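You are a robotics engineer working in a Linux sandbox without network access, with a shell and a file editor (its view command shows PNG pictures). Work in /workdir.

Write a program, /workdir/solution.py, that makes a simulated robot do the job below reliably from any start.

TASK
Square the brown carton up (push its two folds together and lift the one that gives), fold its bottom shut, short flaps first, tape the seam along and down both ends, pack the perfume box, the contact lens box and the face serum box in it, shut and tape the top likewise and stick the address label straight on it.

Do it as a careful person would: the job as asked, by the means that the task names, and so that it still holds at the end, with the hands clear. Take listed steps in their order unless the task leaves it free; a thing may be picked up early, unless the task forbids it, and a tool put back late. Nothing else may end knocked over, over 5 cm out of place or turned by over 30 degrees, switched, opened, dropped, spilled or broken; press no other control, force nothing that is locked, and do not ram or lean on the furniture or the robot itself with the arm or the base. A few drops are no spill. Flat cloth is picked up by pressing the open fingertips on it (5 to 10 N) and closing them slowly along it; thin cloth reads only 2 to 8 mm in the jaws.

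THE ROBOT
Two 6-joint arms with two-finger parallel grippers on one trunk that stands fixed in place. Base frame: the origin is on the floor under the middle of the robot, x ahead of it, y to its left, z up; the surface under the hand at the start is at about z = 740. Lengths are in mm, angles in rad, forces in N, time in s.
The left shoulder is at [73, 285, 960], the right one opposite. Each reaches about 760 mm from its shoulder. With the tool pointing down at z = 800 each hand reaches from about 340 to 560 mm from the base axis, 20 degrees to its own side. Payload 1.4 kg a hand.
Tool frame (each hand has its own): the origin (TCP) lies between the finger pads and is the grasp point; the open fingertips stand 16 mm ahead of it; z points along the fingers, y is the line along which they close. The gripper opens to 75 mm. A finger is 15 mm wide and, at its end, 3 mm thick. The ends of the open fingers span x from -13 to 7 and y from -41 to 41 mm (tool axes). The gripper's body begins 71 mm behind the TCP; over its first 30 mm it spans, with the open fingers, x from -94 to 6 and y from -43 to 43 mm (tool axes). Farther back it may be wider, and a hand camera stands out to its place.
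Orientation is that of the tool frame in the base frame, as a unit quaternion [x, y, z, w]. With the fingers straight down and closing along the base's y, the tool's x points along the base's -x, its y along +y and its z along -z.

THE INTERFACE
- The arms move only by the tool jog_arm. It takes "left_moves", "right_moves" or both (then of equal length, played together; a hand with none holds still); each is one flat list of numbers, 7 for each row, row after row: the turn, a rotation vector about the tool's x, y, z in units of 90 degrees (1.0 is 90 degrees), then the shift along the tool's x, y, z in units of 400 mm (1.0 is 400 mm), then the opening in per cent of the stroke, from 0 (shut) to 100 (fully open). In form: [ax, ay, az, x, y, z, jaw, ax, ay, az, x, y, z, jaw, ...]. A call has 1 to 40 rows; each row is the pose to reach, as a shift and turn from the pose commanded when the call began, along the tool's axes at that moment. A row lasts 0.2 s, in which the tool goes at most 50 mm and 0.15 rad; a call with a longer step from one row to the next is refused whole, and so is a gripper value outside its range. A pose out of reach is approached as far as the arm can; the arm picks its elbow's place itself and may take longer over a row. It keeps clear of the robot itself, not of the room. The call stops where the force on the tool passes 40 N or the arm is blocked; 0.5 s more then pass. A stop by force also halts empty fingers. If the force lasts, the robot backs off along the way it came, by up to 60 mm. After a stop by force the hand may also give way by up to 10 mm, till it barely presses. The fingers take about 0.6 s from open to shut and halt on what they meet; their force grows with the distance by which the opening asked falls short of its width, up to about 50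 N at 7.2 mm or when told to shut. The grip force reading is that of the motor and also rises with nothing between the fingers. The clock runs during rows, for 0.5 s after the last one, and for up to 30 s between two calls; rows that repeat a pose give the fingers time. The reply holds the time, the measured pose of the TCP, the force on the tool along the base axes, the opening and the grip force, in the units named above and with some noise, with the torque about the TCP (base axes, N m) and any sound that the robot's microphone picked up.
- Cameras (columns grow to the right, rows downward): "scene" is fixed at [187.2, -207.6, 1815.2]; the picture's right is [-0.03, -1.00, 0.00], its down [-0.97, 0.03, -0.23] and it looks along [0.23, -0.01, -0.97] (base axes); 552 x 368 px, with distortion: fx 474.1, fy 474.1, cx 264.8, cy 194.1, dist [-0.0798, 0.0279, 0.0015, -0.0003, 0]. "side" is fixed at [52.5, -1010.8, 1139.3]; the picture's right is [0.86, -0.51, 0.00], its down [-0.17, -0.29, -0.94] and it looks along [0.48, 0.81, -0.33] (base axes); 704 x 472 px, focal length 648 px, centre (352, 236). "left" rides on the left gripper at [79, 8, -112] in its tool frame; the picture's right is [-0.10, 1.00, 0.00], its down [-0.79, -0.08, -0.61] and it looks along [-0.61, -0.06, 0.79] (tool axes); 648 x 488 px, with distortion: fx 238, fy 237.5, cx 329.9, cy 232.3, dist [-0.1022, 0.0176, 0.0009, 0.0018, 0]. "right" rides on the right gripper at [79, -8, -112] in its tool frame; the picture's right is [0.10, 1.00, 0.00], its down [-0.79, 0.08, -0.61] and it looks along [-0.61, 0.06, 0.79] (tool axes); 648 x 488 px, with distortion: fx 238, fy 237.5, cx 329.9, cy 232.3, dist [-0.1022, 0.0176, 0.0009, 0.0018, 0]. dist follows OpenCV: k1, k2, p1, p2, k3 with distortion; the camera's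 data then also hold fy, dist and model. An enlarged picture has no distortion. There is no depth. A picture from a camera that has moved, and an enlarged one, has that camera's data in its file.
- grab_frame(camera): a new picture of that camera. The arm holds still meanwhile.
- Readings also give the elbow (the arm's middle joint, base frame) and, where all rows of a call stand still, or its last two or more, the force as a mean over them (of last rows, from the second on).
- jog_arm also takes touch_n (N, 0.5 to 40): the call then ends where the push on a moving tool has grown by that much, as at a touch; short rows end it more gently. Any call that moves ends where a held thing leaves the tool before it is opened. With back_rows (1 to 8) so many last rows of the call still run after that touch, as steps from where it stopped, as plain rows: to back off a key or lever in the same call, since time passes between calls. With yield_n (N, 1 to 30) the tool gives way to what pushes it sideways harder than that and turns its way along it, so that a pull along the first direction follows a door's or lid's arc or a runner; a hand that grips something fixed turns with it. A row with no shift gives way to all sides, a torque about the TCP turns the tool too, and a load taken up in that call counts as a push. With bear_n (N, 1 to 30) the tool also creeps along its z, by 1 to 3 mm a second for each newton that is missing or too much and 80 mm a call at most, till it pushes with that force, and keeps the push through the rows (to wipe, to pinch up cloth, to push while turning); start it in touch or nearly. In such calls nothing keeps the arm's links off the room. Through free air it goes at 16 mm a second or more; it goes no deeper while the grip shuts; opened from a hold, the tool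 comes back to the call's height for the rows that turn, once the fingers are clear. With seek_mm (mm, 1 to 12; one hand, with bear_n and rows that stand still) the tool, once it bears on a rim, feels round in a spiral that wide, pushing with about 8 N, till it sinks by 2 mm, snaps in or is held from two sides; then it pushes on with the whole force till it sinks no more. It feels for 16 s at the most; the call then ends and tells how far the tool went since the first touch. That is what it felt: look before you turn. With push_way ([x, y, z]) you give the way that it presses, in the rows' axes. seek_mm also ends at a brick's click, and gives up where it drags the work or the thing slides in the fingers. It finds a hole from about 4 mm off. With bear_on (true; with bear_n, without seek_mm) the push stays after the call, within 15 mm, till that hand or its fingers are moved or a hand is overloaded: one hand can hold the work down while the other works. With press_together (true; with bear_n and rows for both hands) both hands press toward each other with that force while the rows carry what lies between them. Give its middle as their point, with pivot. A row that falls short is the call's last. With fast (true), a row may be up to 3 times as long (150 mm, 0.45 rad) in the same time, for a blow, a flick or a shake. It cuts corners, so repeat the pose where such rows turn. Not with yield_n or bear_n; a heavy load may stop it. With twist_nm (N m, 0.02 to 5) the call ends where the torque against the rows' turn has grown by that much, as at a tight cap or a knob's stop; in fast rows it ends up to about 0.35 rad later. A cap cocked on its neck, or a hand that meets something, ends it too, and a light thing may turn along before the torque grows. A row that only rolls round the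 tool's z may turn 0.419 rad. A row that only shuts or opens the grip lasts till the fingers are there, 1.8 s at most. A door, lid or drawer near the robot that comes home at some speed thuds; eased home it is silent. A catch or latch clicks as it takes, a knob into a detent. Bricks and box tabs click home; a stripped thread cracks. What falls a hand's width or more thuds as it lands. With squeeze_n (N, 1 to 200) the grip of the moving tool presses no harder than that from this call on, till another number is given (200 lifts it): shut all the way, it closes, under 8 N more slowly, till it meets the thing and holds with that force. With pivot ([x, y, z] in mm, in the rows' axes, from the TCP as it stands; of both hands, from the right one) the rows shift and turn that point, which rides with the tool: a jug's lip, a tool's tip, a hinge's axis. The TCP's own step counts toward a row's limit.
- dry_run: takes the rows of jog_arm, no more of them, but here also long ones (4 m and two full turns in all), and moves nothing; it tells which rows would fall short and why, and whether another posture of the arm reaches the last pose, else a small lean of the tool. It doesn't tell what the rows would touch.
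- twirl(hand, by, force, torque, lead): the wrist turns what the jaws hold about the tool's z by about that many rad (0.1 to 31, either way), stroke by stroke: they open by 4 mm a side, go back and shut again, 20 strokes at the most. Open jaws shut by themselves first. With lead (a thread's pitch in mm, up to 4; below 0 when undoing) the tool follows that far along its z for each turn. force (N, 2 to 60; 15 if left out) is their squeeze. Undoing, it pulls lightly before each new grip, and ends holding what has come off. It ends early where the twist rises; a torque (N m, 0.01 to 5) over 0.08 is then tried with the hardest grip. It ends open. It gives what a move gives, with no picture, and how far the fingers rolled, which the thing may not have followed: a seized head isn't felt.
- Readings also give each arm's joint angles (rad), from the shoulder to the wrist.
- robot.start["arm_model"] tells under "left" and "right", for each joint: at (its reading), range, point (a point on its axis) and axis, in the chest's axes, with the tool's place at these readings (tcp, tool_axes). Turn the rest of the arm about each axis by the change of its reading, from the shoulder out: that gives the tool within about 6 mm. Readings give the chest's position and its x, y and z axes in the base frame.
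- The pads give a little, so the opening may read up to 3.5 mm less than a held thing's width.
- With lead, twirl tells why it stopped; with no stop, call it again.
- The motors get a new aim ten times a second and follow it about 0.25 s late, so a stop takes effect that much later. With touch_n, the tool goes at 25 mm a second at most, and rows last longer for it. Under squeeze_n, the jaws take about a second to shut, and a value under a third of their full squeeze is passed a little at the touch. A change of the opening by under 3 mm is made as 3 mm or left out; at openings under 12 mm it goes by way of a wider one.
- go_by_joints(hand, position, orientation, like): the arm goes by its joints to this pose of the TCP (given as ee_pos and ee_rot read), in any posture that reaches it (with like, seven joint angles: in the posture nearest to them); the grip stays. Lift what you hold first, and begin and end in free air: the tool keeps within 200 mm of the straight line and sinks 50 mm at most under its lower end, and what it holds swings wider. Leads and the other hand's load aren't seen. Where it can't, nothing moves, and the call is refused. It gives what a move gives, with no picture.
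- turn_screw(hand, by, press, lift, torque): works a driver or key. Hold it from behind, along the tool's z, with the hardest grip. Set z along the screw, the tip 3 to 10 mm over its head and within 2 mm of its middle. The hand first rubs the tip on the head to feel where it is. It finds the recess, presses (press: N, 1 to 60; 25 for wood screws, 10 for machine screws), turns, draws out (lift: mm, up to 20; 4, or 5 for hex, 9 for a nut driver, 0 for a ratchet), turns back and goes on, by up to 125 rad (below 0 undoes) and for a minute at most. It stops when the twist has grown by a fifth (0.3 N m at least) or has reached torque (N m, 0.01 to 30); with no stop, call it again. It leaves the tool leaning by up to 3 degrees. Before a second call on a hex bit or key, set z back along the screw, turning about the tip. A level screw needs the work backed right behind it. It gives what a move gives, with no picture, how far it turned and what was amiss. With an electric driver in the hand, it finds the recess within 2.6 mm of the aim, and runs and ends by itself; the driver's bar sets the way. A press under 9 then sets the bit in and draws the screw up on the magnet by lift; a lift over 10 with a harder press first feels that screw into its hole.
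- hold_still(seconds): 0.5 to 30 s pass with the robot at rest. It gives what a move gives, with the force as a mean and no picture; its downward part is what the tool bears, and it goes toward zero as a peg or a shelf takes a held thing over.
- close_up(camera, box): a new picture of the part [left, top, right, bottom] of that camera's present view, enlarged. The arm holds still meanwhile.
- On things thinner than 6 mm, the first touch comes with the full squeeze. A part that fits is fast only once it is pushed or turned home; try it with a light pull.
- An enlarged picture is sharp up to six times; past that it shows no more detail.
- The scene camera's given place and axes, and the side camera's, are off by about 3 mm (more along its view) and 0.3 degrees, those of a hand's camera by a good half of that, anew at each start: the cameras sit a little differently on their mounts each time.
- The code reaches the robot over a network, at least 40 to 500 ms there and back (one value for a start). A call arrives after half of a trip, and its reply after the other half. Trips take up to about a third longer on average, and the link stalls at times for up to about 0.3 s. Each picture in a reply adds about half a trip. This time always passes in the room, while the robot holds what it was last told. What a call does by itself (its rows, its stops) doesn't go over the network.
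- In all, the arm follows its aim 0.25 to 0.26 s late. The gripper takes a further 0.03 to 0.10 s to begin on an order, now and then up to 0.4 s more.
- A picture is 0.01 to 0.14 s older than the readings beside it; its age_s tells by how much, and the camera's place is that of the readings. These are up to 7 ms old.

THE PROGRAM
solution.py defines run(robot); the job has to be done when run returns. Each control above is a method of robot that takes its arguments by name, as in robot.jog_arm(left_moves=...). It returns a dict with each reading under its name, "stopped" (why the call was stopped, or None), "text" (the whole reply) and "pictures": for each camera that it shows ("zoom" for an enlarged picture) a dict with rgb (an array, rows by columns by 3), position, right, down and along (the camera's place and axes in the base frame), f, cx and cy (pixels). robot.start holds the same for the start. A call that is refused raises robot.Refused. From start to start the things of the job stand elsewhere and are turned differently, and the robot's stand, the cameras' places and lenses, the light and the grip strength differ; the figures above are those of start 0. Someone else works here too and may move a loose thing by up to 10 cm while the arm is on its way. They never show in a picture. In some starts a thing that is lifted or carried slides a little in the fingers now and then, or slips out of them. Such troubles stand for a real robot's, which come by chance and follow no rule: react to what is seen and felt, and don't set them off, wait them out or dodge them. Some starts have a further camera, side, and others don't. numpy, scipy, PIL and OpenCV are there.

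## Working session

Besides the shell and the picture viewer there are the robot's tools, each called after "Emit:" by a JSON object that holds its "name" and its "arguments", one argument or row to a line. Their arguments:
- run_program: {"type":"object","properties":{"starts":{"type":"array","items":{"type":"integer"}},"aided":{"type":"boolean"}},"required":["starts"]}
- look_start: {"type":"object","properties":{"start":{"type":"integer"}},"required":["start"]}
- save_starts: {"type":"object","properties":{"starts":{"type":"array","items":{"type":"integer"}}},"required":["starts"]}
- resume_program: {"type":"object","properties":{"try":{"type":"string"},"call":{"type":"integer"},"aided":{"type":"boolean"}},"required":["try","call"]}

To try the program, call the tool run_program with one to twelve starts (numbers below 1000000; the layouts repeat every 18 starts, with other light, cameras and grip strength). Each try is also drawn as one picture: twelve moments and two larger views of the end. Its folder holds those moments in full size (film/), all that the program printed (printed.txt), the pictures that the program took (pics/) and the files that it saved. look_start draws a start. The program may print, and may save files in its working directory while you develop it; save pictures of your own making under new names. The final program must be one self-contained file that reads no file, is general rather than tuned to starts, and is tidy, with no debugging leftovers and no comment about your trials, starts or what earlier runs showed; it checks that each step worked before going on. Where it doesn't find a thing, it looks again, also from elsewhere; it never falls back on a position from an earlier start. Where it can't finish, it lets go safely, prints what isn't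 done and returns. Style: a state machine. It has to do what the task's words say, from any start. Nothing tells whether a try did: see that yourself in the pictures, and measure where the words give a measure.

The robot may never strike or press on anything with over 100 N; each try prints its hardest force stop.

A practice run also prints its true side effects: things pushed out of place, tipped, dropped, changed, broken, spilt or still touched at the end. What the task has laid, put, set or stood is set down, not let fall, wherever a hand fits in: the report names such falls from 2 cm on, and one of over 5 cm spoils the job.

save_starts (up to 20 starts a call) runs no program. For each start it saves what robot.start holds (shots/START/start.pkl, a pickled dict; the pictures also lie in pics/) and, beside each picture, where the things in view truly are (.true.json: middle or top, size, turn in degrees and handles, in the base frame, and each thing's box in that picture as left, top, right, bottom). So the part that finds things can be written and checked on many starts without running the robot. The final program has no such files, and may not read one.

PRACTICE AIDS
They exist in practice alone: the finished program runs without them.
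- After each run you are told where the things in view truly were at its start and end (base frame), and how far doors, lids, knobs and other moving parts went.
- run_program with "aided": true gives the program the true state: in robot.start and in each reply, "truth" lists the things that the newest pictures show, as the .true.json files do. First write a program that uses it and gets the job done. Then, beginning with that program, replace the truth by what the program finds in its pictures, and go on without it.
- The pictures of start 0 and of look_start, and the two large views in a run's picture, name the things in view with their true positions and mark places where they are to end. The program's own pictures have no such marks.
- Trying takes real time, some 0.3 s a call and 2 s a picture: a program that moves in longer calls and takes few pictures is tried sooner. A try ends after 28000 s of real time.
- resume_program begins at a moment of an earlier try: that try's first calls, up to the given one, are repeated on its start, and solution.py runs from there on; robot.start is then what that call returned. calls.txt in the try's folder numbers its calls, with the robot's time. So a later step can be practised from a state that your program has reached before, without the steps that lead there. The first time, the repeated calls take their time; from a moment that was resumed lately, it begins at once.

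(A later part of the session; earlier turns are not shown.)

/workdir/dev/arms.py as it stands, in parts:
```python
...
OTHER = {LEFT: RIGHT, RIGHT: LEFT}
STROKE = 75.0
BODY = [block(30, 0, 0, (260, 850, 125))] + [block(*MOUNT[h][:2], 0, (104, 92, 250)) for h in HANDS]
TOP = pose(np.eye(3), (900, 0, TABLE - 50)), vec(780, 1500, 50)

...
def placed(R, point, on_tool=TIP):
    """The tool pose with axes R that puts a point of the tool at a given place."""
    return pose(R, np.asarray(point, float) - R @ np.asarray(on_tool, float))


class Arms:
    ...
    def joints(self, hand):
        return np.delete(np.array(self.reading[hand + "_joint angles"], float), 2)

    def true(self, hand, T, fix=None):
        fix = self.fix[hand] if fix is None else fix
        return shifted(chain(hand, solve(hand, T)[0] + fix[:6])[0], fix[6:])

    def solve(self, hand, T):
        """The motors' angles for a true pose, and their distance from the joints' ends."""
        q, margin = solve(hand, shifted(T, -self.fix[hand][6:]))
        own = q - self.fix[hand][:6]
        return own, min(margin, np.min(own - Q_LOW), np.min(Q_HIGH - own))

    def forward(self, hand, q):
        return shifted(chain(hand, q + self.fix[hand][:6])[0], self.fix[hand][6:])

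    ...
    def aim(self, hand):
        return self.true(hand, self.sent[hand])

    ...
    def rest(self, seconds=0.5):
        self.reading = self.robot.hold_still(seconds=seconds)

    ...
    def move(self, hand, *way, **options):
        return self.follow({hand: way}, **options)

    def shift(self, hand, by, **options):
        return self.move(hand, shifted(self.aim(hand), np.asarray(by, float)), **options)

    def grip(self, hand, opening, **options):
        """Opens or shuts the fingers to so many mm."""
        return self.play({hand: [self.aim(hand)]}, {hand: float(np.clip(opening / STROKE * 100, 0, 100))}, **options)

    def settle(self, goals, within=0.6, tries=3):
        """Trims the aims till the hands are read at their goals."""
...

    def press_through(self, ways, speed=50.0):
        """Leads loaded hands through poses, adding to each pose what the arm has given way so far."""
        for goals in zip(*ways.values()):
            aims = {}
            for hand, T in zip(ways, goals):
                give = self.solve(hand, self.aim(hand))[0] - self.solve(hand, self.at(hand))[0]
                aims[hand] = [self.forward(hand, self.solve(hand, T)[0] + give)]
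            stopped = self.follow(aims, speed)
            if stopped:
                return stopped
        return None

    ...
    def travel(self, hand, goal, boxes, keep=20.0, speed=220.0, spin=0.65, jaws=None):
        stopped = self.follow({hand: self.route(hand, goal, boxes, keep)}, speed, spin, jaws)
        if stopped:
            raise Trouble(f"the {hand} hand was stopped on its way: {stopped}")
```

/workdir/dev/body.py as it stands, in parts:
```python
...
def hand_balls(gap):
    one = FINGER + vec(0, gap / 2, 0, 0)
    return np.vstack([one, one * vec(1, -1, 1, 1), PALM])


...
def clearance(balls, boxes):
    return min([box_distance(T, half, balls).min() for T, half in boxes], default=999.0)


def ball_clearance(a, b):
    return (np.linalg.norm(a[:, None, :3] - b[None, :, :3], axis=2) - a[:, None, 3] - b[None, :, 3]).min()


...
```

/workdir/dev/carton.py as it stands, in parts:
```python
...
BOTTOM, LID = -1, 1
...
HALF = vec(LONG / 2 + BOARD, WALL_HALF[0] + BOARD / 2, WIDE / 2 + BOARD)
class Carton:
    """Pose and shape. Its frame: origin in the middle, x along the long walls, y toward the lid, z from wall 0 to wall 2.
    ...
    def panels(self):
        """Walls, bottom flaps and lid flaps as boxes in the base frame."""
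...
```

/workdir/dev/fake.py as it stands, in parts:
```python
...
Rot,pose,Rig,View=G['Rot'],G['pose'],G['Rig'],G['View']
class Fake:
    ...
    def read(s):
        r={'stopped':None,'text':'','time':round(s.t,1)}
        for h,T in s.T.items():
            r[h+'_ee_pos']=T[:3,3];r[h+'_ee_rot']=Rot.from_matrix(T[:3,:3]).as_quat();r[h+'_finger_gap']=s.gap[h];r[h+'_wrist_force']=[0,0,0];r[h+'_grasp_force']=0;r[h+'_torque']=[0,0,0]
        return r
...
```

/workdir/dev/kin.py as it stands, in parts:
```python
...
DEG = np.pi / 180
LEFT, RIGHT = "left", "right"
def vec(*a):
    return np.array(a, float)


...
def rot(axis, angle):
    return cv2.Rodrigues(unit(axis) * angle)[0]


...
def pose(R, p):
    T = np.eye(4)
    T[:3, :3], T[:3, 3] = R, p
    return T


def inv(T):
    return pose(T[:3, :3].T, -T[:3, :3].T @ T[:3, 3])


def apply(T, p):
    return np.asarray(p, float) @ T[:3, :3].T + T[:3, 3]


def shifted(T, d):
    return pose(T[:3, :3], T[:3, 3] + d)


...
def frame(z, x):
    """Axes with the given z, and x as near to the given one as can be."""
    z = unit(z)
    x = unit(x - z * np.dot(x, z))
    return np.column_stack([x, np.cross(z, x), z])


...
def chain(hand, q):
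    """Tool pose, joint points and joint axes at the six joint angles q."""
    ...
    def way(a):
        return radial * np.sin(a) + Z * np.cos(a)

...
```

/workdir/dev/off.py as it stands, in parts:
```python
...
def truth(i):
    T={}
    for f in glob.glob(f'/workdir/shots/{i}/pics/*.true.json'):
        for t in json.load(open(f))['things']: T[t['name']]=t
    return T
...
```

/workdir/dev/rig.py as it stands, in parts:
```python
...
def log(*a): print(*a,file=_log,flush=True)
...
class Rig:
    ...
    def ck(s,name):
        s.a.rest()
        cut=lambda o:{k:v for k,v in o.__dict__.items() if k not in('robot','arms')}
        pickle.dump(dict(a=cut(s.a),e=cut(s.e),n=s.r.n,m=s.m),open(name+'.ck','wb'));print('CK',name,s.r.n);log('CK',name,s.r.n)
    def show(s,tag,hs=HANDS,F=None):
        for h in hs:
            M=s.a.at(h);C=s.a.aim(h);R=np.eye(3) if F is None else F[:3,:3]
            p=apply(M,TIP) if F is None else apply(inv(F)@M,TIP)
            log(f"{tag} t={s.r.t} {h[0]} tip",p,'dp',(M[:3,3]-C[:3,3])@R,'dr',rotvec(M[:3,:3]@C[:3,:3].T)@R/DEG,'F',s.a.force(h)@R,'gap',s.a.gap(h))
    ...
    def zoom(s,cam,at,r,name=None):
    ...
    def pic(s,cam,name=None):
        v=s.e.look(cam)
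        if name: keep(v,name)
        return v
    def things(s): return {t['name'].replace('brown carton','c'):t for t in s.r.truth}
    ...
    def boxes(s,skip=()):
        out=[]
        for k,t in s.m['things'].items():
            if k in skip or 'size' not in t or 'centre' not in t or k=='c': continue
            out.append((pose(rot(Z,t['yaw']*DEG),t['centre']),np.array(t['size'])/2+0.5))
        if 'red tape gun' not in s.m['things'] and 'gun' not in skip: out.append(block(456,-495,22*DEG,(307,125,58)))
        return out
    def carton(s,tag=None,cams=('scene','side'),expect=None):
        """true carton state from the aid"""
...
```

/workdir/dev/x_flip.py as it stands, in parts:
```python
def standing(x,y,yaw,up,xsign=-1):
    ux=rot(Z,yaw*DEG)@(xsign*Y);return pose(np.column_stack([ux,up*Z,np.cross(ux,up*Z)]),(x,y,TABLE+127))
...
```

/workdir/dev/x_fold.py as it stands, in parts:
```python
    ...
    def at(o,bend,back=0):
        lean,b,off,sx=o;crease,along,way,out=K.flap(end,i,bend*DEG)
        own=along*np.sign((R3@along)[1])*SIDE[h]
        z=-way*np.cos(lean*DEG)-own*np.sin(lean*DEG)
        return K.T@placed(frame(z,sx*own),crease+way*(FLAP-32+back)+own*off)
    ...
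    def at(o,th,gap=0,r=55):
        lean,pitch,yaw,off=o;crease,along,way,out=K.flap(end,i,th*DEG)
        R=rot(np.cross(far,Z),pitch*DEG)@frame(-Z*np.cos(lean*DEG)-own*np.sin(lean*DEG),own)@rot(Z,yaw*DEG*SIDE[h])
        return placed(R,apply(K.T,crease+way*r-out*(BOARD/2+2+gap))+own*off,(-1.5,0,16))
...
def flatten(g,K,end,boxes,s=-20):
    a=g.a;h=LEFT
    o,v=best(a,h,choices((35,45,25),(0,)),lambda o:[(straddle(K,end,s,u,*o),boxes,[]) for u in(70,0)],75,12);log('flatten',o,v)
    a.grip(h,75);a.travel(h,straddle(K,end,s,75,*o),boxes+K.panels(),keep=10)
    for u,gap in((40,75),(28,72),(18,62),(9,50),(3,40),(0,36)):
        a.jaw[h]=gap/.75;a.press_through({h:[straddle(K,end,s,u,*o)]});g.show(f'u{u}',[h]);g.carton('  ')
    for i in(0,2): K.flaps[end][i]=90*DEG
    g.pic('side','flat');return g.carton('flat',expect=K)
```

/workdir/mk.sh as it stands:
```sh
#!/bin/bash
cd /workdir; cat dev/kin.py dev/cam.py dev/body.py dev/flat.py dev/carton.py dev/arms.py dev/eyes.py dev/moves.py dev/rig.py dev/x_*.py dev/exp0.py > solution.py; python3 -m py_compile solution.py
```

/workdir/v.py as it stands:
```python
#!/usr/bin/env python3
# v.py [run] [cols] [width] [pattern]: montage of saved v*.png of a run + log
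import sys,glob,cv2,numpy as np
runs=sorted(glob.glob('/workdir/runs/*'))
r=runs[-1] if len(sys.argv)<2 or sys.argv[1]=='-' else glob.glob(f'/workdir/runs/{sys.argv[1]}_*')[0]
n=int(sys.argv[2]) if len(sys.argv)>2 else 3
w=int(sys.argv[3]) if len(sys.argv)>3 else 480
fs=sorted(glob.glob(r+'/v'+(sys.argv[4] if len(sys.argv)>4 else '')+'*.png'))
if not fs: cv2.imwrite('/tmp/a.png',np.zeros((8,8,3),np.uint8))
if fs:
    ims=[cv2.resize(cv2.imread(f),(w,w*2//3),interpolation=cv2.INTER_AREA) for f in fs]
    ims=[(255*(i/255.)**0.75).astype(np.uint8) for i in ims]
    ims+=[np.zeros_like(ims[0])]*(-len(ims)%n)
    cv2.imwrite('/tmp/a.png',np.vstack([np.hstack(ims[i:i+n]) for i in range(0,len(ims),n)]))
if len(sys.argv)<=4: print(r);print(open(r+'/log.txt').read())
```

Emit:
{"name": "resume_program", "arguments": {
  "try": "037_start8",
  "call": 280,
  "aided": true
}}

```text
start 8: the program ran to its end; ended at 446 s after 93 calls; force stops 0; side effects: lp carton back bottom is still touched; lp carton front bottom is still touched; picture: runs/041_start8/film.png
truly, at the start (base frame, mm): brown carton middle [340.0, -108.0, 742.0], turned -79.0 degrees; perfume box middle [357.0, 194.0, 758.0], turned 119.0 degrees; brown carton inside top [296.0, -117.0, 818.0], turned -79.0 degrees; contact lens box middle [272.0, 184.0, 753.0], turned 95.0 degrees; face serum box middle [526.0, 264.0, 757.0], turned -100.0 degrees; address label middle [535.0, 101.0, 815.0], turned -118.0 degrees; brown carton left wall middle [334.0, -79.0, 748.0], turned to 2.0 degrees (shut 90.0, open 0.0); brown carton left bottom flap middle [251.0, -96.0, 748.0], turned to 0.0 degrees (shut 90.0, open 0.0); brown carton front bottom flap middle [253.0, -126.0, 742.0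], turned to 0.0 degrees (shut 90.0, open 0.0); brown carton left top flap middle [417.0, -62.0, 748.0], turned to 0.0 degrees (shut 90.0, open 0.0); brown carton back wall middle [370.0, -255.0, 751.0], turned to 178.0 degrees (shut 90.0, open 0.0); brown carton front top flap middle [427.0, -91.0, 742.0], turned to 0.0 degrees (shut 90.0, open 0.0); brown carton back bottom flap middle [283.0, -273.0, 751.0], turned to 0.0 degrees (shut 90.0, open 0.0); brown carton right wall middle [376.0, -285.0, 744.0], turned to 2.0 degrees (shut 90.0, open 0.0); brown carton right bottom flap middle [293.0, -302.0, 744.0], turned to -0.0 degrees (shut 90.0, open 0.0); brown carton back top flap middle [457.0, -238.0, 751.0], turned to 0.0 degrees (shut 90.0, open 0.0)
truly, at the end (base frame, mm): brown carton middle [283.0, -129.0, 866.0], turned -86.0 degrees; perfume box middle [357.0, 194.0, 758.0], turned 119.0 degrees; brown carton inside top [359.0, -124.0, 911.0], turned -86.0 degrees; contact lens box middle [272.0, 184.0, 753.0], turned 95.0 degrees; face serum box middle [526.0, 264.0, 757.0], turned -100.0 degrees; address label middle [535.0, 101.0, 815.0], turned -118.0 degrees; brown carton back bottom flap middle [398.0, -125.0, 917.0], turned to 90.1 degrees (shut 90.0, open 0.0); brown carton front bottom flap middle [321.0, -126.0, 917.0], turned to 90.3 degrees (shut 90.0, open 0.0); brown carton right bottom flap middle [364.0, -194.0, 913.0], turned to 90.0 degrees (shut 90.0, open 0.0); brown carton left bottom flap middle [354.0, -57.0, 913.0], turned to 90.0 degrees (shut 90.0, open 0.0); brown carton back wall middle [436.0, -123.0, 866.0], turned to 91.4 degrees (shut 90.0, open 0.0); brown carton right wall middle [366.0, -232.0, 866.0], turned to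 88.6 degrees (shut 90.0, open 0.0); brown carton left wall middle [353.0, -19.0, 866.0], turned to 88.6 degrees (shut 90.0, open 0.0); brown carton front top flap middle [283.0, -129.0, 778.0], turned to 1.0 degrees (shut 90.0, open 0.0); brown carton back top flap middle [435.0, -123.0, 778.0], turned to 0.9 degrees (shut 90.0, open 0.0); brown carton right top flap middle [366.0, -232.0, 782.0], turned to -0.0 degrees (shut 90.0, open 0.0)
truly, parts that move: brown carton left wall turns from 90 (shut) to 0 (open) degrees: 2 at the start, 2 to 89.4 on the way, 88.6 at the end; brown carton left bottom flap turns from 90 (shut) to 0 (open) degrees: 0 at the start, 0 to 90 on the way, 90 at the end; brown carton front bottom flap turns from 90 (shut) to 0 (open) degrees: 0 at the start, -5.1 to 90.3 on the way, 90.3 at the end; brown carton left top flap turns from 90 (shut) to 0 (open) degrees: 0 at the start, 0 to 0 on the way, 0 at the end; brown carton back wall turns from 90 (shut) to 0 (open) degrees: 178 at the start, 90.6 to 178 on the way, 91.4 at the end; brown carton front top flap turns from 90 (shut) to 0 (open) degrees: 0 at the start, -0.2 to 1 on the way, 1 at the end; brown carton back bottom flap turns from 90 (shut) to 0 (open) degrees: 0 at the start, -2.3 to 90.1 on the way, 90.1 at the end; brown carton right wall turns from 90 (shut) to 0 (open) degrees: 2 at the start, 2 to 89.4 on the way, 88.6 at the end
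CK h 349
CK i 373
```

```bash
cd /workdir && ./v.py - 3 600 | cut -c1-150
```

```text
/workdir/runs/041_start8
start t=0 at [ 364.7 -126.3  866.4] x [   7 -100    0] y [   0    0 -100] skew 87 B [-5 87 -2 87] L [0 0 1 0] e1 bt
free t=358.0 at [ 364.8 -126.2  866.4] x [   7 -100    0] y [   0    0 -100] skew 87 B [-5 87 -2 87] L [0 0 1 0] e1 rt
corner 2 (75, -1) 0.6938049210687831
12 t=368.1 l tip [425.8 -50.9 972. ] dp [ 1.5 -0.4  2.9] dr [-0.5  0.3  0.1] F [ 6.4 -1.3  1.8] gap 2.8
24 t=369.5 l tip [414.4 -52.2 969.2] dp [ 1.4 -1.3  5.4] dr [-1.   0.2  0.2] F [ 3.7 -1.1  1.8] gap 2.8
   t=369.5 at [ 359.  -125.9  866.7] x [   6 -100    0] y [   0    0 -100] skew 88 B [-5 88 23 85] L [1 0 1 0] e1 rt
    l dq [-0.1 -0.1 -0.3 -0.9 -0.2  1.3] tau [ -86  -26 -110  -20   43   19]
36 t=371.3 l tip [404.8 -53.8 963.2] dp [ 1.8 -2.9  7.7] dr [-1.3  0.1 -0.3] F [ 6.6 -2.8  1.6] gap 2.8
48 t=372.7 l tip [394.7 -52.6 954.9] dp [ 0.4 -3.   9. ] dr [-1.4 -0.4 -0.3] F [2.5 2.2 5. ] gap 2.8
   t=372.7 at [ 358.7 -125.3  866.4] x [   6 -100    0] y [   0    0 -100] skew 88 B [-5 88 48 85] L [0 0 1 0] e1 rt
    l dq [ 0.1 -0.4 -0.3 -1.1 -0.4  1. ] tau [-148 -202 -189  -92   34    6]
60 t=374.5 l tip [389.3 -53.1 945.4] dp [ 0.1 -2.9 10.2] dr [-1.6 -0.7 -0.5] F [0.  1.4 5.3] gap 2.8
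70 t=375.5 l tip [385.5 -53.3 936.3] dp [ 0.1 -2.8 11. ] dr [-1.7 -0.7 -0.5] F [ 1.  -0.6  6.7] gap 2.8
   t=375.5 at [ 360.2 -124.5  866.8] x [   5 -100    0] y [   0    0 -100] skew 88 B [-5 89 69 88] L [0 0 2 0] e1 rt
    l dq [ 0.1 -0.7 -0.3 -1.1 -0.5  0.9] tau [  -9 -274 -234 -136   -2   -2]
78 t=376.9 l tip [383.3 -53.4 928.1] dp [-0.  -2.6 10.8] dr [-1.8 -1.1 -0.5] F [-0.2  0.8  6. ] gap 2.8
78 t=377.7 l tip [384.  -52.8 928.2] dp [ 0.7 -1.9 10.8] dr [-1.8 -1.5 -0.6] F [-0.7  0.8 -0.8] gap 2.8
8 s t=386.3 at [ 360.9 -124.5  866.4] x [   5 -100    0] y [   0    0 -100] skew 88 B [-5 89 78 88] L [0 0 2 0] e1 rt
rolled t=393.9 at [ 360.3 -126.5  866.4] x [   6 -100    0] y [   0    0 -100] skew 87 B [-5 89 45 85] L [0 0 1 0] e1 rt
corner 0 (68, -1) 1.5133390815534122
12 t=403.0 l tip [293.9 -53.9 972.4] dp [ 4.2 -1.7  2.8] dr [-0.2 -2.   0.2] F [-5.   2.  -0.9] gap 2.8
24 t=404.4 l tip [303.2 -52.2 968.3] dp [ 6.5 -2.2  4.1] dr [-0.8 -3.2  0.1] F [-1.8  0.8  2.2] gap 2.8
   t=404.4 at [ 360.4 -127.8  869. ] x [   6 -100    1] y [  -2   -1 -100] skew 89 B [21 88 44 85] L [0 0 1 0] e1 rt
    l dq [-0.  -0.2 -0.2 -1.4  0.7 -1.5] tau [ 32 -98 -41 -13 -11 -15]
36 t=406.2 l tip [309.8 -52.5 961.4] dp [ 5.6 -3.4  3.8] dr [-1.3 -3.9 -0.1] F [-4.7  1.8  0.8] gap 2.8
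48 t=407.6 l tip [317.6 -50.1 953.6] dp [ 4.1 -2.7  3.3] dr [-1.7 -3.5 -0.8] F [-2.9 -1.   2.1] gap 2.8
   t=407.6 at [ 356.2 -127.3  868.5] x [   4 -100    1] y [  -2   -1 -100] skew 89 B [47 88 44 87] L [0 0 0 0] e1 rt
    l dq [ 0.1 -0.1 -0.2 -1.9 -0.4 -1.8] tau [ 130 -115  -46  -27  -50  -25]
60 t=409.4 l tip [324.4 -50.1 945.4] dp [ 2.4 -2.1  4.4] dr [-1.6 -3.1 -0.6] F [0.8 0.6 3.2] gap 2.8
70 t=410.4 l tip [327.8 -49.8 935.9] dp [ 0.3 -1.5  4.7] dr [-1.6 -2.3 -0.6] F [-0.2  0.3  3.5] gap 2.8
   t=410.4 at [ 357.1 -127.6  868.1] x [   5 -100    0] y [  -2    0 -100] skew 89 B [69 88 44 89] L [0 0 0 0] e1 rt
    l dq [ 0.2 -0.4  0.2 -2.6 -0.6 -0. ] tau [   5 -152  -96  -36  -41   -7]
78 t=412.0 l tip [331.3 -49.1 927.2] dp [-0.6 -0.1  3.8] dr [-1.4 -1.7 -0.9] F [0.6 1.1 3.8] gap 2.8
78 t=412.8 l tip [330.9 -49.5 927.4] dp [-1.1  0.2  3.2] dr [-1.3 -1.1 -1.1] F [ 1.3 -0.6  2.5] gap 2.8
8 s t=421.4 at [ 358.9 -127.1  867.2] x [   5 -100    0] y [  -1    0 -100] skew 89 B [78 89 44 89] L [0 0 1 0] e1 rt
rolled t=429.5 at [ 360.  -125.5  866.5] x [   6 -100    0] y [   0    0 -100] skew 88 B [45 88 44 88] L [0 0 1 0] e1 rt
CK h 349
flatten (35, 0) 12
u40 t=436.7 l tip [ 362.6 -149.   961.4] dp [ 1.4 -1.9  2. ] dr [-0.4 -0.2 -0.1] F [ 5.1 -7.7  5. ] gap 75.0
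   t=436.7 at [ 360.1 -125.5  866.5] x [   6 -100    0] y [   0    0 -100] skew 89 B [46 88 49 88] L [0 0 1 0] e1 lt
u28 t=438.1 l tip [ 363.2 -152.3  951.9] dp [ 3.  -4.7  4.2] dr [-1.  -0.9 -0.2] F [ 4.4 -5.5  5.2] gap 70.3
   t=438.1 at [ 359.9 -125.8  866.3] x [   6 -100    0] y [   0    0 -100] skew 89 B [56 88 57 88] L [0 0 1 0] e1 lt
u18 t=439.4 l tip [ 363.8 -152.8  945. ] dp [ 5.2 -7.8  9.4] dr [-2.1 -1.7 -0.2] F [ 3.8 -3.7  9.2] gap 61.9
   t=439.4 at [ 359.9 -125.7  866.4] x [   6 -100    0] y [   0    0 -100] skew 89 B [65 89 65 89] L [0 0 1 0] e1 lt
u9 t=440.8 l tip [ 363.7 -152.9  935.2] dp [  7.5 -11.1  13.6] dr [-3.5 -1.9 -0.2] F [0.  0.6 8.3] gap 49.8
   t=440.8 at [ 360.  -125.7  866.4] x [   6 -100    0] y [   0    0 -100] skew 89 B [76 89 76 89] L [0 0 1 0] e1 lt
u3 t=442.2 l tip [ 362.2 -153.8  927.1] dp [  8.4 -15.4  15.7] dr [-4.3 -2.1 -0.3] F [ 1.5 -0.9  9.6] gap 39.2
   t=442.2 at [ 359.4 -125.7  866.6] x [   6 -100    0] y [   0    0 -100] skew 89 B [85 90 85 90] L [1 0 1 0] e1 lt
u0 t=443.9 l tip [ 362.7 -152.5  921.6] dp [  9.7 -18.3  15.3] dr [-5.2 -2.4 -0.5] F [ 3.3 -4.  10. ] gap 36.4
   t=443.9 at [ 359.3 -125.7  866.4] x [   6 -100    0] y [   0    0 -100] skew 89 B [90 90 90 90] L [1 0 1 0] e1 lt
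flat t=443.9 at [ 359.3 -125.7  866.4] x [   6 -100    0] y [   0    0 -100] skew 89 B [90 90 90 90] L [1 0 1 0] e1 lt
CK i 373
```

View /tmp/a.png

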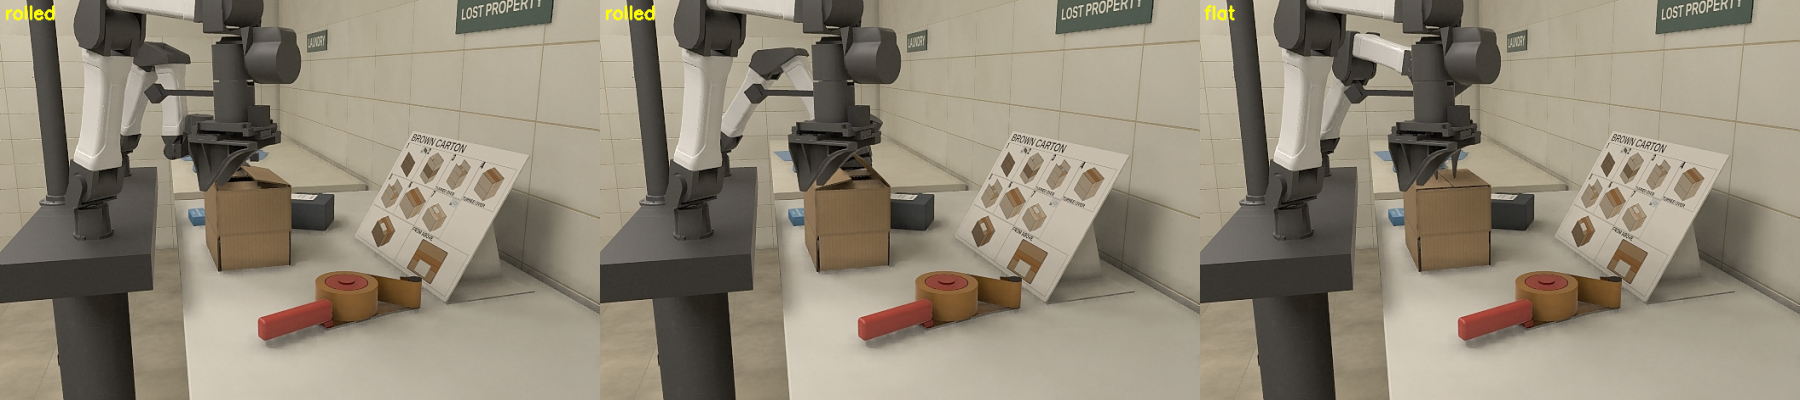

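```bash
cd /workdir
cat > dev/x_tape.py <<'EOF'
ROLL,ROLLER,BLADE,HANDLE=vec(36,7,28),vec(142,-52,28),vec(131,-27,28),vec(-62,-17,29)
GUN_BALLS=np.array([(36+30*np.cos(t),7+30*np.sin(t),z,24) for t in np.arange(8)*np.pi/4 for z in(20,38)]+[(x,-17,29,15) for x in(-140,-115,-90,-65,-40)]+[(100,-22,z,14) for z in(12,42)],float)
def gun_grip(pitch,x=-62):
    """tool pose in the gun's frame"""
    z=vec(np.sin(pitch*DEG),0,-np.cos(pitch*DEG))
    return pose(frame(z,X),(x,-17,27))
def gun_at(K,s,u,beta,across=0):
    """gun pose with the roller's middle s to the left of the carton's middle and u over its top"""
    left=K.T[:3,0]*np.sign(K.T[1,0]);far=np.cross(left,Z)
    f=-Z*np.cos(beta*DEG)-left*np.sin(beta*DEG)
    return placed(frame(-far,f),K.T[:3,3]+s*left+across*far+(HALF[1]+u)*Z,ROLLER)
EOF
cat > /tmp/k.py <<'EOF'
exec(open('/workdir/dev/off.py').read());exec(open('/workdir/dev/x_tape.py').read());exec(open('/workdir/dev/x_flip.py').read())
for i in range(18):
    t=truth(i).get('red tape gun')
    if not t: print(i,'none');continue
    G=pose(rot(Z,t['yaw']*DEG),(*t['centre'][:2],740));h=np.array(t['handles'][0])
    if np.linalg.norm(apply(G,(-94,-17,29))-h)>10: G=pose(rot(Z,t['yaw']*DEG+np.pi),G[:3,3])
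    print(i,t['centre'][:2],round(np.arctan2(G[1,0],G[0,0])/DEG),*[f"{min(solve(RIGHT,shifted(G@gun_grip(p),u*Z))[1] for u in(0,60))/DEG:4.0f}" for p in(-30,-15,0,15,25,35,45)],'|',*[f"{min(solve(RIGHT,shifted(G@gun_grip(p)@pose(rot(Z,np.pi),0),u*Z))[1] for u in(0,60))/DEG:4.0f}" for p in(-30,0,30)],'|L',*[f"{solve(LEFT,G@gun_grip(p))[1]/DEG:4.0f}" for p in(0,30)])
print([round(clearance(np.column_stack([apply(gun_grip(p),hand_balls(40)[:,:3])+740*Z,hand_balls(40)[:,3]]),[TOP[:1]+(vec(2000,2000,50),)])) for p in(0,15,25,35,45)],[round(ball_clearance(np.column_stack([apply(gun_grip(p),hand_balls(40)[:,:3]),hand_balls(40)[:,3]]),GUN_BALLS[:16])) for p in(-30,-15,0,15,25,35,45)])
for p in(0,15,30):
  for x,y,yaw in((365,-126,0),(420,-126,0),(420,-190,0),(480,-190,0),(400,-190,25),(400,-190,-25)):
    row=[]
    for z in(867,792):
        K=Carton(standing(x,y,yaw,-1));K.T[2,3]=z
        row+=[f"{solve(RIGHT,gun_at(K,s,u,b)@gun_grip(p))[1]/DEG:4.0f}" for s,u,b in((-120,-45,-70),(-120,-45,-45),(-120,-45,-15),(-100,12,-15),(0,12,15),(100,12,15),(120,-55,55),(120,-55,10))]+['|']
    print(p,x,y,yaw,*row)
EOF
python3 /tmp/k.py
```

```text
0 none
1 none
2 none
3 none
4 none
5 none
6 none
7 none
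8 none
9 none
10 none
11 none
12 none
13 none
14 none
15 none
16 none
17 none
[11, 10, 10, 8, -11] [6, 33, 38, 36, 34, 32, 30]
0 365 -126 0  -17    4   10   23   32   23   14   23 |  -36  -15   -5    6   24   23   14   23 |
0 420 -126 0   -9   13   16   28   42   31   20   31 |  -26   -7    4   13   31   31   20   31 |
0 420 -190 0   -1   22   20   30   37   37   23   37 |  -15   -0    9   15   23   36   23   28 |
0 480 -190 0    6   25   29   38   46   45   30   45 |   -6    6   20   25   32   45   30   31 |
0 400 -190 25   21   25   34   36   31   33   28   19 |   12   19   26   33   15   18    8    7 |
0 400 -190 -25  -47   -9    8   22   17   12    8   13 |  -68  -54   -9    4   17   12    8   13 |
15 365 -126 0   16   19   26   39   33   25    5   26 |   -4   10    9   21   33   25    8   26 |
15 420 -126 0   16   25   31   44   41   31   11   33 |   -1   19   17   27   41   31   11   33 |
15 420 -190 0   20   30   35   47   50   37   13   38 |   13   30   22   30   39   37   13   38 |
15 480 -190 0   27   37   44   55   56   43   19   45 |   16   37   32   39   47   43   19   45 |
15 400 -190 25   10   18   34   36   47   50   22   35 |   10   18   34   36   30   33   22   20 |
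15 400 -190 -25   -1    6   22   37   21   17  -61   18 |  -29   -7    5   18   21   17  -53   18 |
30 365 -126 0   10   27   42   51   35   20  -61   36 |   10   27   25   37   39   33  -51   36 |
30 420 -126 0   15   32   48   57   42   23  -62   40 |   15   32   33   43   45   37  -52   40 |
30 420 -190 0   10   26   53   55   47   37  -29   45 |   10   26   38   47   52   42  -19   45 |
30 480 -190 0   15   31   61   58   50   32  -32   49 |   15   31   48   57   56   46  -22   49 |
30 400 -190 25  -27   20   39   41   54   50   18   52 |  -25   20   39   41   46   51   18   36 |
30 400 -190 -25   10   23   37   47   17  -20  -97   21 |   10   10   19   32   31   18  -88   31 |
```

```bash
cd /workdir && python3 - <<'EOF'
exec(open('/workdir/dev/off.py').read())
for i in (0,8): print({k:{kk:vv for kk,vv in t.items() if kk in('centre','yaw','handles','size','middle','turn')} for k,t in truth(i).items() if 'carton' not in k or 'leaf' in k})
import glob
print(glob.glob('/workdir/shots/0/pics/*'))
print(open(glob.glob('/workdir/shots/0/pics/*scene.true.json')[0]).read()[:600])
EOF
```

```text
{'perfume box': {'centre': [316.0, 31.0, 758.0], 'size': [88.0, 46.0, 36.0], 'yaw': -53.0}, 'contact lens box': {'centre': [225.0, -164.0, 753.0], 'size': [96.0, 44.0, 26.0], 'yaw': 95.0}, 'face serum box': {'centre': [253.0, 154.0, 757.0], 'size': [92.0, 34.0, 34.0], 'yaw': -68.0}, 'address label': {'centre': [507.0, -85.0, 815.0], 'size': [60.0, 100.0, 0.0], 'yaw': -71.0}, 'label feeder': {'centre': [539.0, -74.0, 777.0], 'size': [120.0, 118.0, 75.0], 'yaw': -71.0}}
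{'perfume box': {'centre': [357.0, 194.0, 758.0], 'size': [88.0, 46.0, 36.0], 'yaw': 119.0}, 'contact lens box': {'centre': [272.0, 184.0, 753.0], 'size': [96.0, 44.0, 26.0], 'yaw': 95.0}, 'face serum box': {'centre': [526.0, 264.0, 757.0], 'size': [92.0, 34.0, 34.0], 'yaw': -100.0}, 'address label': {'centre': [535.0, 101.0, 815.0], 'size': [60.0, 100.0, 0.0], 'yaw': -118.0}}
['/workdir/shots/0/pics/000_scene.png', '/workdir/shots/0/pics/000_left.json', '/workdir/shots/0/pics/000_left.png', '/workdir/shots/0/pics/000_side.true.json', '/workdir/shots/0/pics/000_scene.json', '/workdir/shots/0/pics/000_scene.true.json', '/workdir/shots/0/pics/000_right.true.json', '/workdir/shots/0/pics/000_right.png', '/workdir/shots/0/pics/000_left.true.json', '/workdir/shots/0/pics/000_side.json', '/workdir/shots/0/pics/000_right.json', '/workdir/shots/0/pics/000_side.png']
{"time_s": 0.0, "things": [{"name": "brown carton", "centre": [452.0, -280.0, 742.0], "size": [210.0, 101.0, 4.0], "yaw": -75.0, "tilt": 0, "foot_top_z": [740.0, 743.0]}, {"name": "perfume box", "centre": [316.0, 31.0, 758.0], "size": [88.0, 46.0, 36.0], "yaw": -53.0, "tilt": 0, "foot_top_z": [740.0, 776.0], "box": [141, 235, 172, 271]}, {"name": "brown carton inside", "top": [409.0, -292.0, 818.0], "size": [198.0, 138.0], "yaw": -75.0}, {"name": "contact lens box", "centre": [225.0, -164.0, 753.0], "size": [96.0, 44.0, 26.0], "yaw": 95.0, "tilt": 0, "foot_top_z": [740.0, 766.0], "box": [222, 
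```

```bash
cd /workdir && python3 - <<'EOF'
s=open('dev/arms.py').read()
s=s.replace('''STROKE = 75.0
''','''STROKE = 75.0
STIFFNESS = vec(80, 80, 80, 20, 12, 12) * 1000
''')
s=s.replace('''    def press_through(self''','''    def levers(self, hand, T, on_tool):
        """Joint torques (N mm) for each newton along the base axes at a point of the tool."""
        _, points, axes = chain(hand, self.solve(hand, T)[0] + self.fix[hand][:6])
        return np.cross(axes, apply(T, on_tool) - self.fix[hand][6:] - points)

    def exerting(self, hand, T, *pushes):
        """The aim at which the soft arm stands at T while it exerts these (point of the tool, force)."""
        torque = sum(self.levers(hand, T, point) @ force for point, force in pushes)
        return self.forward(hand, self.solve(hand, T)[0] + torque / STIFFNESS)

    def felt(self, hand, on_tool, *known):
        """The force that the tool exerts at a point, besides the known ones, judged by how the joints give way."""
        T = self.at(hand)
        give = self.solve(hand, self.aim(hand))[0] - self.solve(hand, T)[0]
        give -= sum(self.levers(hand, T, point) @ force for point, force in known) / STIFFNESS
        return np.linalg.lstsq(self.levers(hand, T, on_tool) / STIFFNESS[:, None], give, rcond=None)[0]

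    def press_through(self''')
open('dev/arms.py','w').write(s)
s=open('dev/x_tape.py').read()
s+='''def take_gun(g,G,boxes,p=20):
    a=g.a;h=RIGHT;H=gun_grip(p);T=G@H;log('grasp margin',a.solve(h,T)[1]/DEG)
    a.grip(h,55,squeeze_n=200);a.travel(h,shifted(T,70*Z),boxes,keep=15);a.move(h,T,speed=60);a.settle({h:T});g.pic(h,'open')
    a.grip(h,0);a.rest();g.show('gripped',[h]);g.zoom('side',G[:3,3],130,'grip')
    a.load[h]=np.column_stack([apply(inv(H),GUN_BALLS[:,:3]),GUN_BALLS[:,3]])
    a.shift(h,90*Z,speed=50);g.show('lifted',[h]);g.joints('lifted',h);log('weight',a.felt(h,apply(inv(H),(30,0,26))));g.zoom('side',G[:3,3]+90*Z,130,'lifted');g.pic(h,'held')
    return H
'''
open('dev/x_tape.py','w').write(s)
EOF
cat > dev/exp0.py <<'EOF'
def run(robot):
    g=Rig(robot,('041','h'));a=g.a;K=g.carton('start');g.m['things'].pop('red tape gun',0);boxes=g.boxes(('gun',))
    G=pose(rot(Z,22*DEG),(456,-495,740))
    H=take_gun(g,G,boxes+K.panels());g.m['H']=H
    cm=apply(inv(H),(30,0,26))
    for s,u,b in((-190,60,0),(-170,-45,-45)):
        a.travel(RIGHT,gun_at(K,s,u,b)@H,boxes+K.panels(),keep=20);g.show('hang',[RIGHT]);g.joints('hang',RIGHT);log('weight',a.felt(RIGHT,cm))
        p=apply(a.at(RIGHT)@inv(H),ROLLER);log('roller',p);g.zoom('side',p+60*Z,150,'hang');g.zoom('scene',p+40*Z,150,'hang');log(g.things().get('red tape gun'),apply(a.at(RIGHT)@inv(H),(0,0,29)))
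    K=flatten(g,K,BOTTOM,boxes,s=-15);g.ck('j')
EOF
sed -i "s/;g.show(f'u{u}',\[h\]);g.carton('  ')//" dev/x_fold.py
./mk.sh && python3 dev/fake.py | grep -v dq
```

```text
grasp margin 5.598573647262675
weight [ 0.  0. -0.]
weight [-0.  0.  0.]
roller [ 371.4 -315.2  978.6]
None [ 373.6 -367.1 1120.6]
weight [-0. -0.  0.]
roller [ 370.2 -295.2  873.6]
None [ 377.5 -432.2  937.2]
flatten (35, 0) 12

cpu 0.2 sim 29
```

Emit:
{"name": "resume_program", "arguments": {
  "try": "041_start8",
  "call": 349,
  "aided": true
}}

```text
start 8: the program ran to its end; ended at 468 s after 33 calls; force stops 0; side effects: lp carton back bottom is still touched; lp carton front bottom is still touched; lp gun is still touched; picture: runs/042_start8/film.png
truly, at the start (base frame, mm): brown carton middle [340.0, -108.0, 742.0], turned -79.0 degrees; perfume box middle [357.0, 194.0, 758.0], turned 119.0 degrees; brown carton inside top [296.0, -117.0, 818.0], turned -79.0 degrees; contact lens box middle [272.0, 184.0, 753.0], turned 95.0 degrees; face serum box middle [526.0, 264.0, 757.0], turned -100.0 degrees; address label middle [535.0, 101.0, 815.0], turned -118.0 degrees; brown carton left wall middle [334.0, -79.0, 748.0], turned to 2.0 degrees (shut 90.0, open 0.0); brown carton left bottom flap middle [251.0, -96.0, 748.0], turned to 0.0 degrees (shut 90.0, open 0.0); brown carton front bottom flap middle [253.0, -126.0, 742.0], turned to 0.0 degrees (shut 90.0, open 0.0); brown carton left top flap middle [417.0, -62.0, 748.0], turned to 0.0 degrees (shut 90.0, open 0.0); brown carton back wall middle [370.0, -255.0, 751.0], turned to 178.0 degrees (shut 90.0, open 0.0); brown carton front top flap middle [427.0, -91.0, 742.0], turned to 0.0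 degrees (shut 90.0, open 0.0); brown carton back bottom flap middle [283.0, -273.0, 751.0], turned to 0.0 degrees (shut 90.0, open 0.0); brown carton right wall middle [376.0, -285.0, 744.0], turned to 2.0 degrees (shut 90.0, open 0.0); brown carton right bottom flap middle [293.0, -302.0, 744.0], turned to -0.0 degrees (shut 90.0, open 0.0); brown carton back top flap middle [457.0, -238.0, 751.0], turned to 0.0 degrees (shut 90.0, open 0.0)
truly, at the end (base frame, mm): brown carton middle [269.0, -110.0, 866.0], turned -93.0 degrees; perfume box middle [357.0, 194.0, 758.0], turned 119.0 degrees; brown carton inside top [346.0, -114.0, 911.0], turned -93.0 degrees; contact lens box middle [272.0, 184.0, 753.0], turned 95.0 degrees; face serum box middle [526.0, 264.0, 757.0], turned -100.0 degrees; address label middle [535.0, 101.0, 815.0], turned -118.0 degrees; brown carton back bottom flap middle [385.0, -120.0, 919.0], turned to 87.0 degrees (shut 90.0, open 0.0); brown carton right bottom flap middle [343.0, -184.0, 913.0], turned to 89.6 degrees (shut 90.0, open 0.0); brown carton front bottom flap middle [307.0, -112.0, 918.0], turned to 89.0 degrees (shut 90.0, open 0.0); red tape gun middle [370.0, -436.0, 926.0], turned 93.0 degrees; brown carton left bottom flap middle [349.0, -47.0, 913.0], turned to 89.7 degrees (shut 90.0, open 0.0); brown carton back wall middle [423.0, -122.0, 866.0], turned to 91.4 degrees (shut 90.0, open 0.0); brown carton right wall middle [340.0, -222.0, 866.0], turned to 88.6 degrees (shut 90.0, open 0.0); brown carton left wall middle [352.0, -9.0, 866.0], turned to 88.6 degrees (shut 90.0, open 0.0); brown carton back top flap middle [423.0, -122.0, 778.0], turned to -0.0 degrees (shut 90.0, open 0.0); brown carton right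 top flap middle [340.0, -222.0, 782.0], turned to -0.0 degrees (shut 90.0, open 0.0)
truly, parts that move: brown carton left wall turns from 90 (shut) to 0 (open) degrees: 2 at the start, 2 to 89.4 on the way, 88.6 at the end; brown carton left bottom flap turns from 90 (shut) to 0 (open) degrees: 0 at the start, 0 to 89.7 on the way, 89.7 at the end; brown carton front bottom flap turns from 90 (shut) to 0 (open) degrees: 0 at the start, -5.1 to 89 on the way, 89 at the end; brown carton left top flap turns from 90 (shut) to 0 (open) degrees: 0 at the start, 0 to 0 on the way, 0 at the end; brown carton back wall turns from 90 (shut) to 0 (open) degrees: 178 at the start, 90.6 to 178 on the way, 91.4 at the end; brown carton front top flap turns from 90 (shut) to 0 (open) degrees: 0 at the start, -0.2 to 1 on the way, 0.2 at the end; brown carton back bottom flap turns from 90 (shut) to 0 (open) degrees: 0 at the start, -2.3 to 87 on the way, 87 at the end; brown carton right wall turns from 90 (shut) to 0 (open) degrees: 2 at the start, 2 to 89.4 on the way, 88.6 at the end
CK j 382
```

```bash
cd /workdir && ./v.py - 3 600 | cut -c1-250
```

```text
/workdir/runs/042_start8
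start t=0 at [ 360.  -125.5  866.5] x [   6 -100    0] y [   0    0 -100] skew 88 B [45 88 44 88] L [0 0 1 0] e1 rt
grasp margin 5.598573647262675
gripped t=443.6 r tip [ 410.3 -532.   751.1] dp [-0.  -1.1 -0.8] dr [-0.5  0.4 -0. ] F [-2.   0.9  0.1] gap 21.8
lifted t=446.4 r tip [ 402.5 -530.8  833.4] dp [-7.2  0.1 -8.2] dr [-0.7  3.  -0.3] F [ 0.2 -0.8 -7.1] gap 21.8
lifted r dq [0.3 0.4 0.2 1.  2.7 0.3] tau [-22 260 158  14  91   1]
weight [0.7 0.4 2.4]
hang t=452.3 r tip [ 384.5 -349.8 1162.6] dp [ -4.7  -0.6 -13.6] dr [ 1.4  3.4 -0.6] F [ 0.5 -0.6 -8. ] gap 21.8
hang r dq [-0.4  0.5  0.1  2.9  0.1  0.4] tau [-24 235 321 134  30   2]
weight [ 3.  -0.3  1.5]
roller [ 355.  -310.7  966.4]
{'name': 'red tape gun', 'centre': [359.0, -366.0, 1104.0], 'size': [307.0, 125.0, 58.0], 'yaw': 149.0, 'tilt': 87, 'foot_top_z': [946.0, 1261.0], 'handles': [[363.0, -352.0, 1198.0]]} [ 365.  -366.2 1106.7]
hang t=454.9 r tip [ 395.7 -464.7  981.9] dp [-0.4 -5.1 -6.7] dr [-1.9  1.5 -1.2] F [-0.3 -0.4 -0.2] gap 21.8
hang r dq [ 0.   0.1 -0.4  2.   2.4 -2.6] tau [-26  -4  -8 -11  25 -16]
weight [5.1 2.  2.8]
roller [ 370.2 -304.2  861.5]
{'name': 'red tape gun', 'centre': [371.0, -436.0, 927.0], 'size': [307.0, 125.0, 58.0], 'yaw': 93.0, 'tilt': 89, 'foot_top_z': [773.0, 1081.0], 'handles': [[374.0, -488.0, 1006.0]]} [ 376.3 -439.1  929.5]
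flatten (35, 0) 12
flat t=466.4 at [ 346.  -115.7  866.3] x [  -6 -100    0] y [   0    0 -100] skew 89 B [89 90 87 90] L [0 0 0 0] e1 ft lt
CK j 382
```

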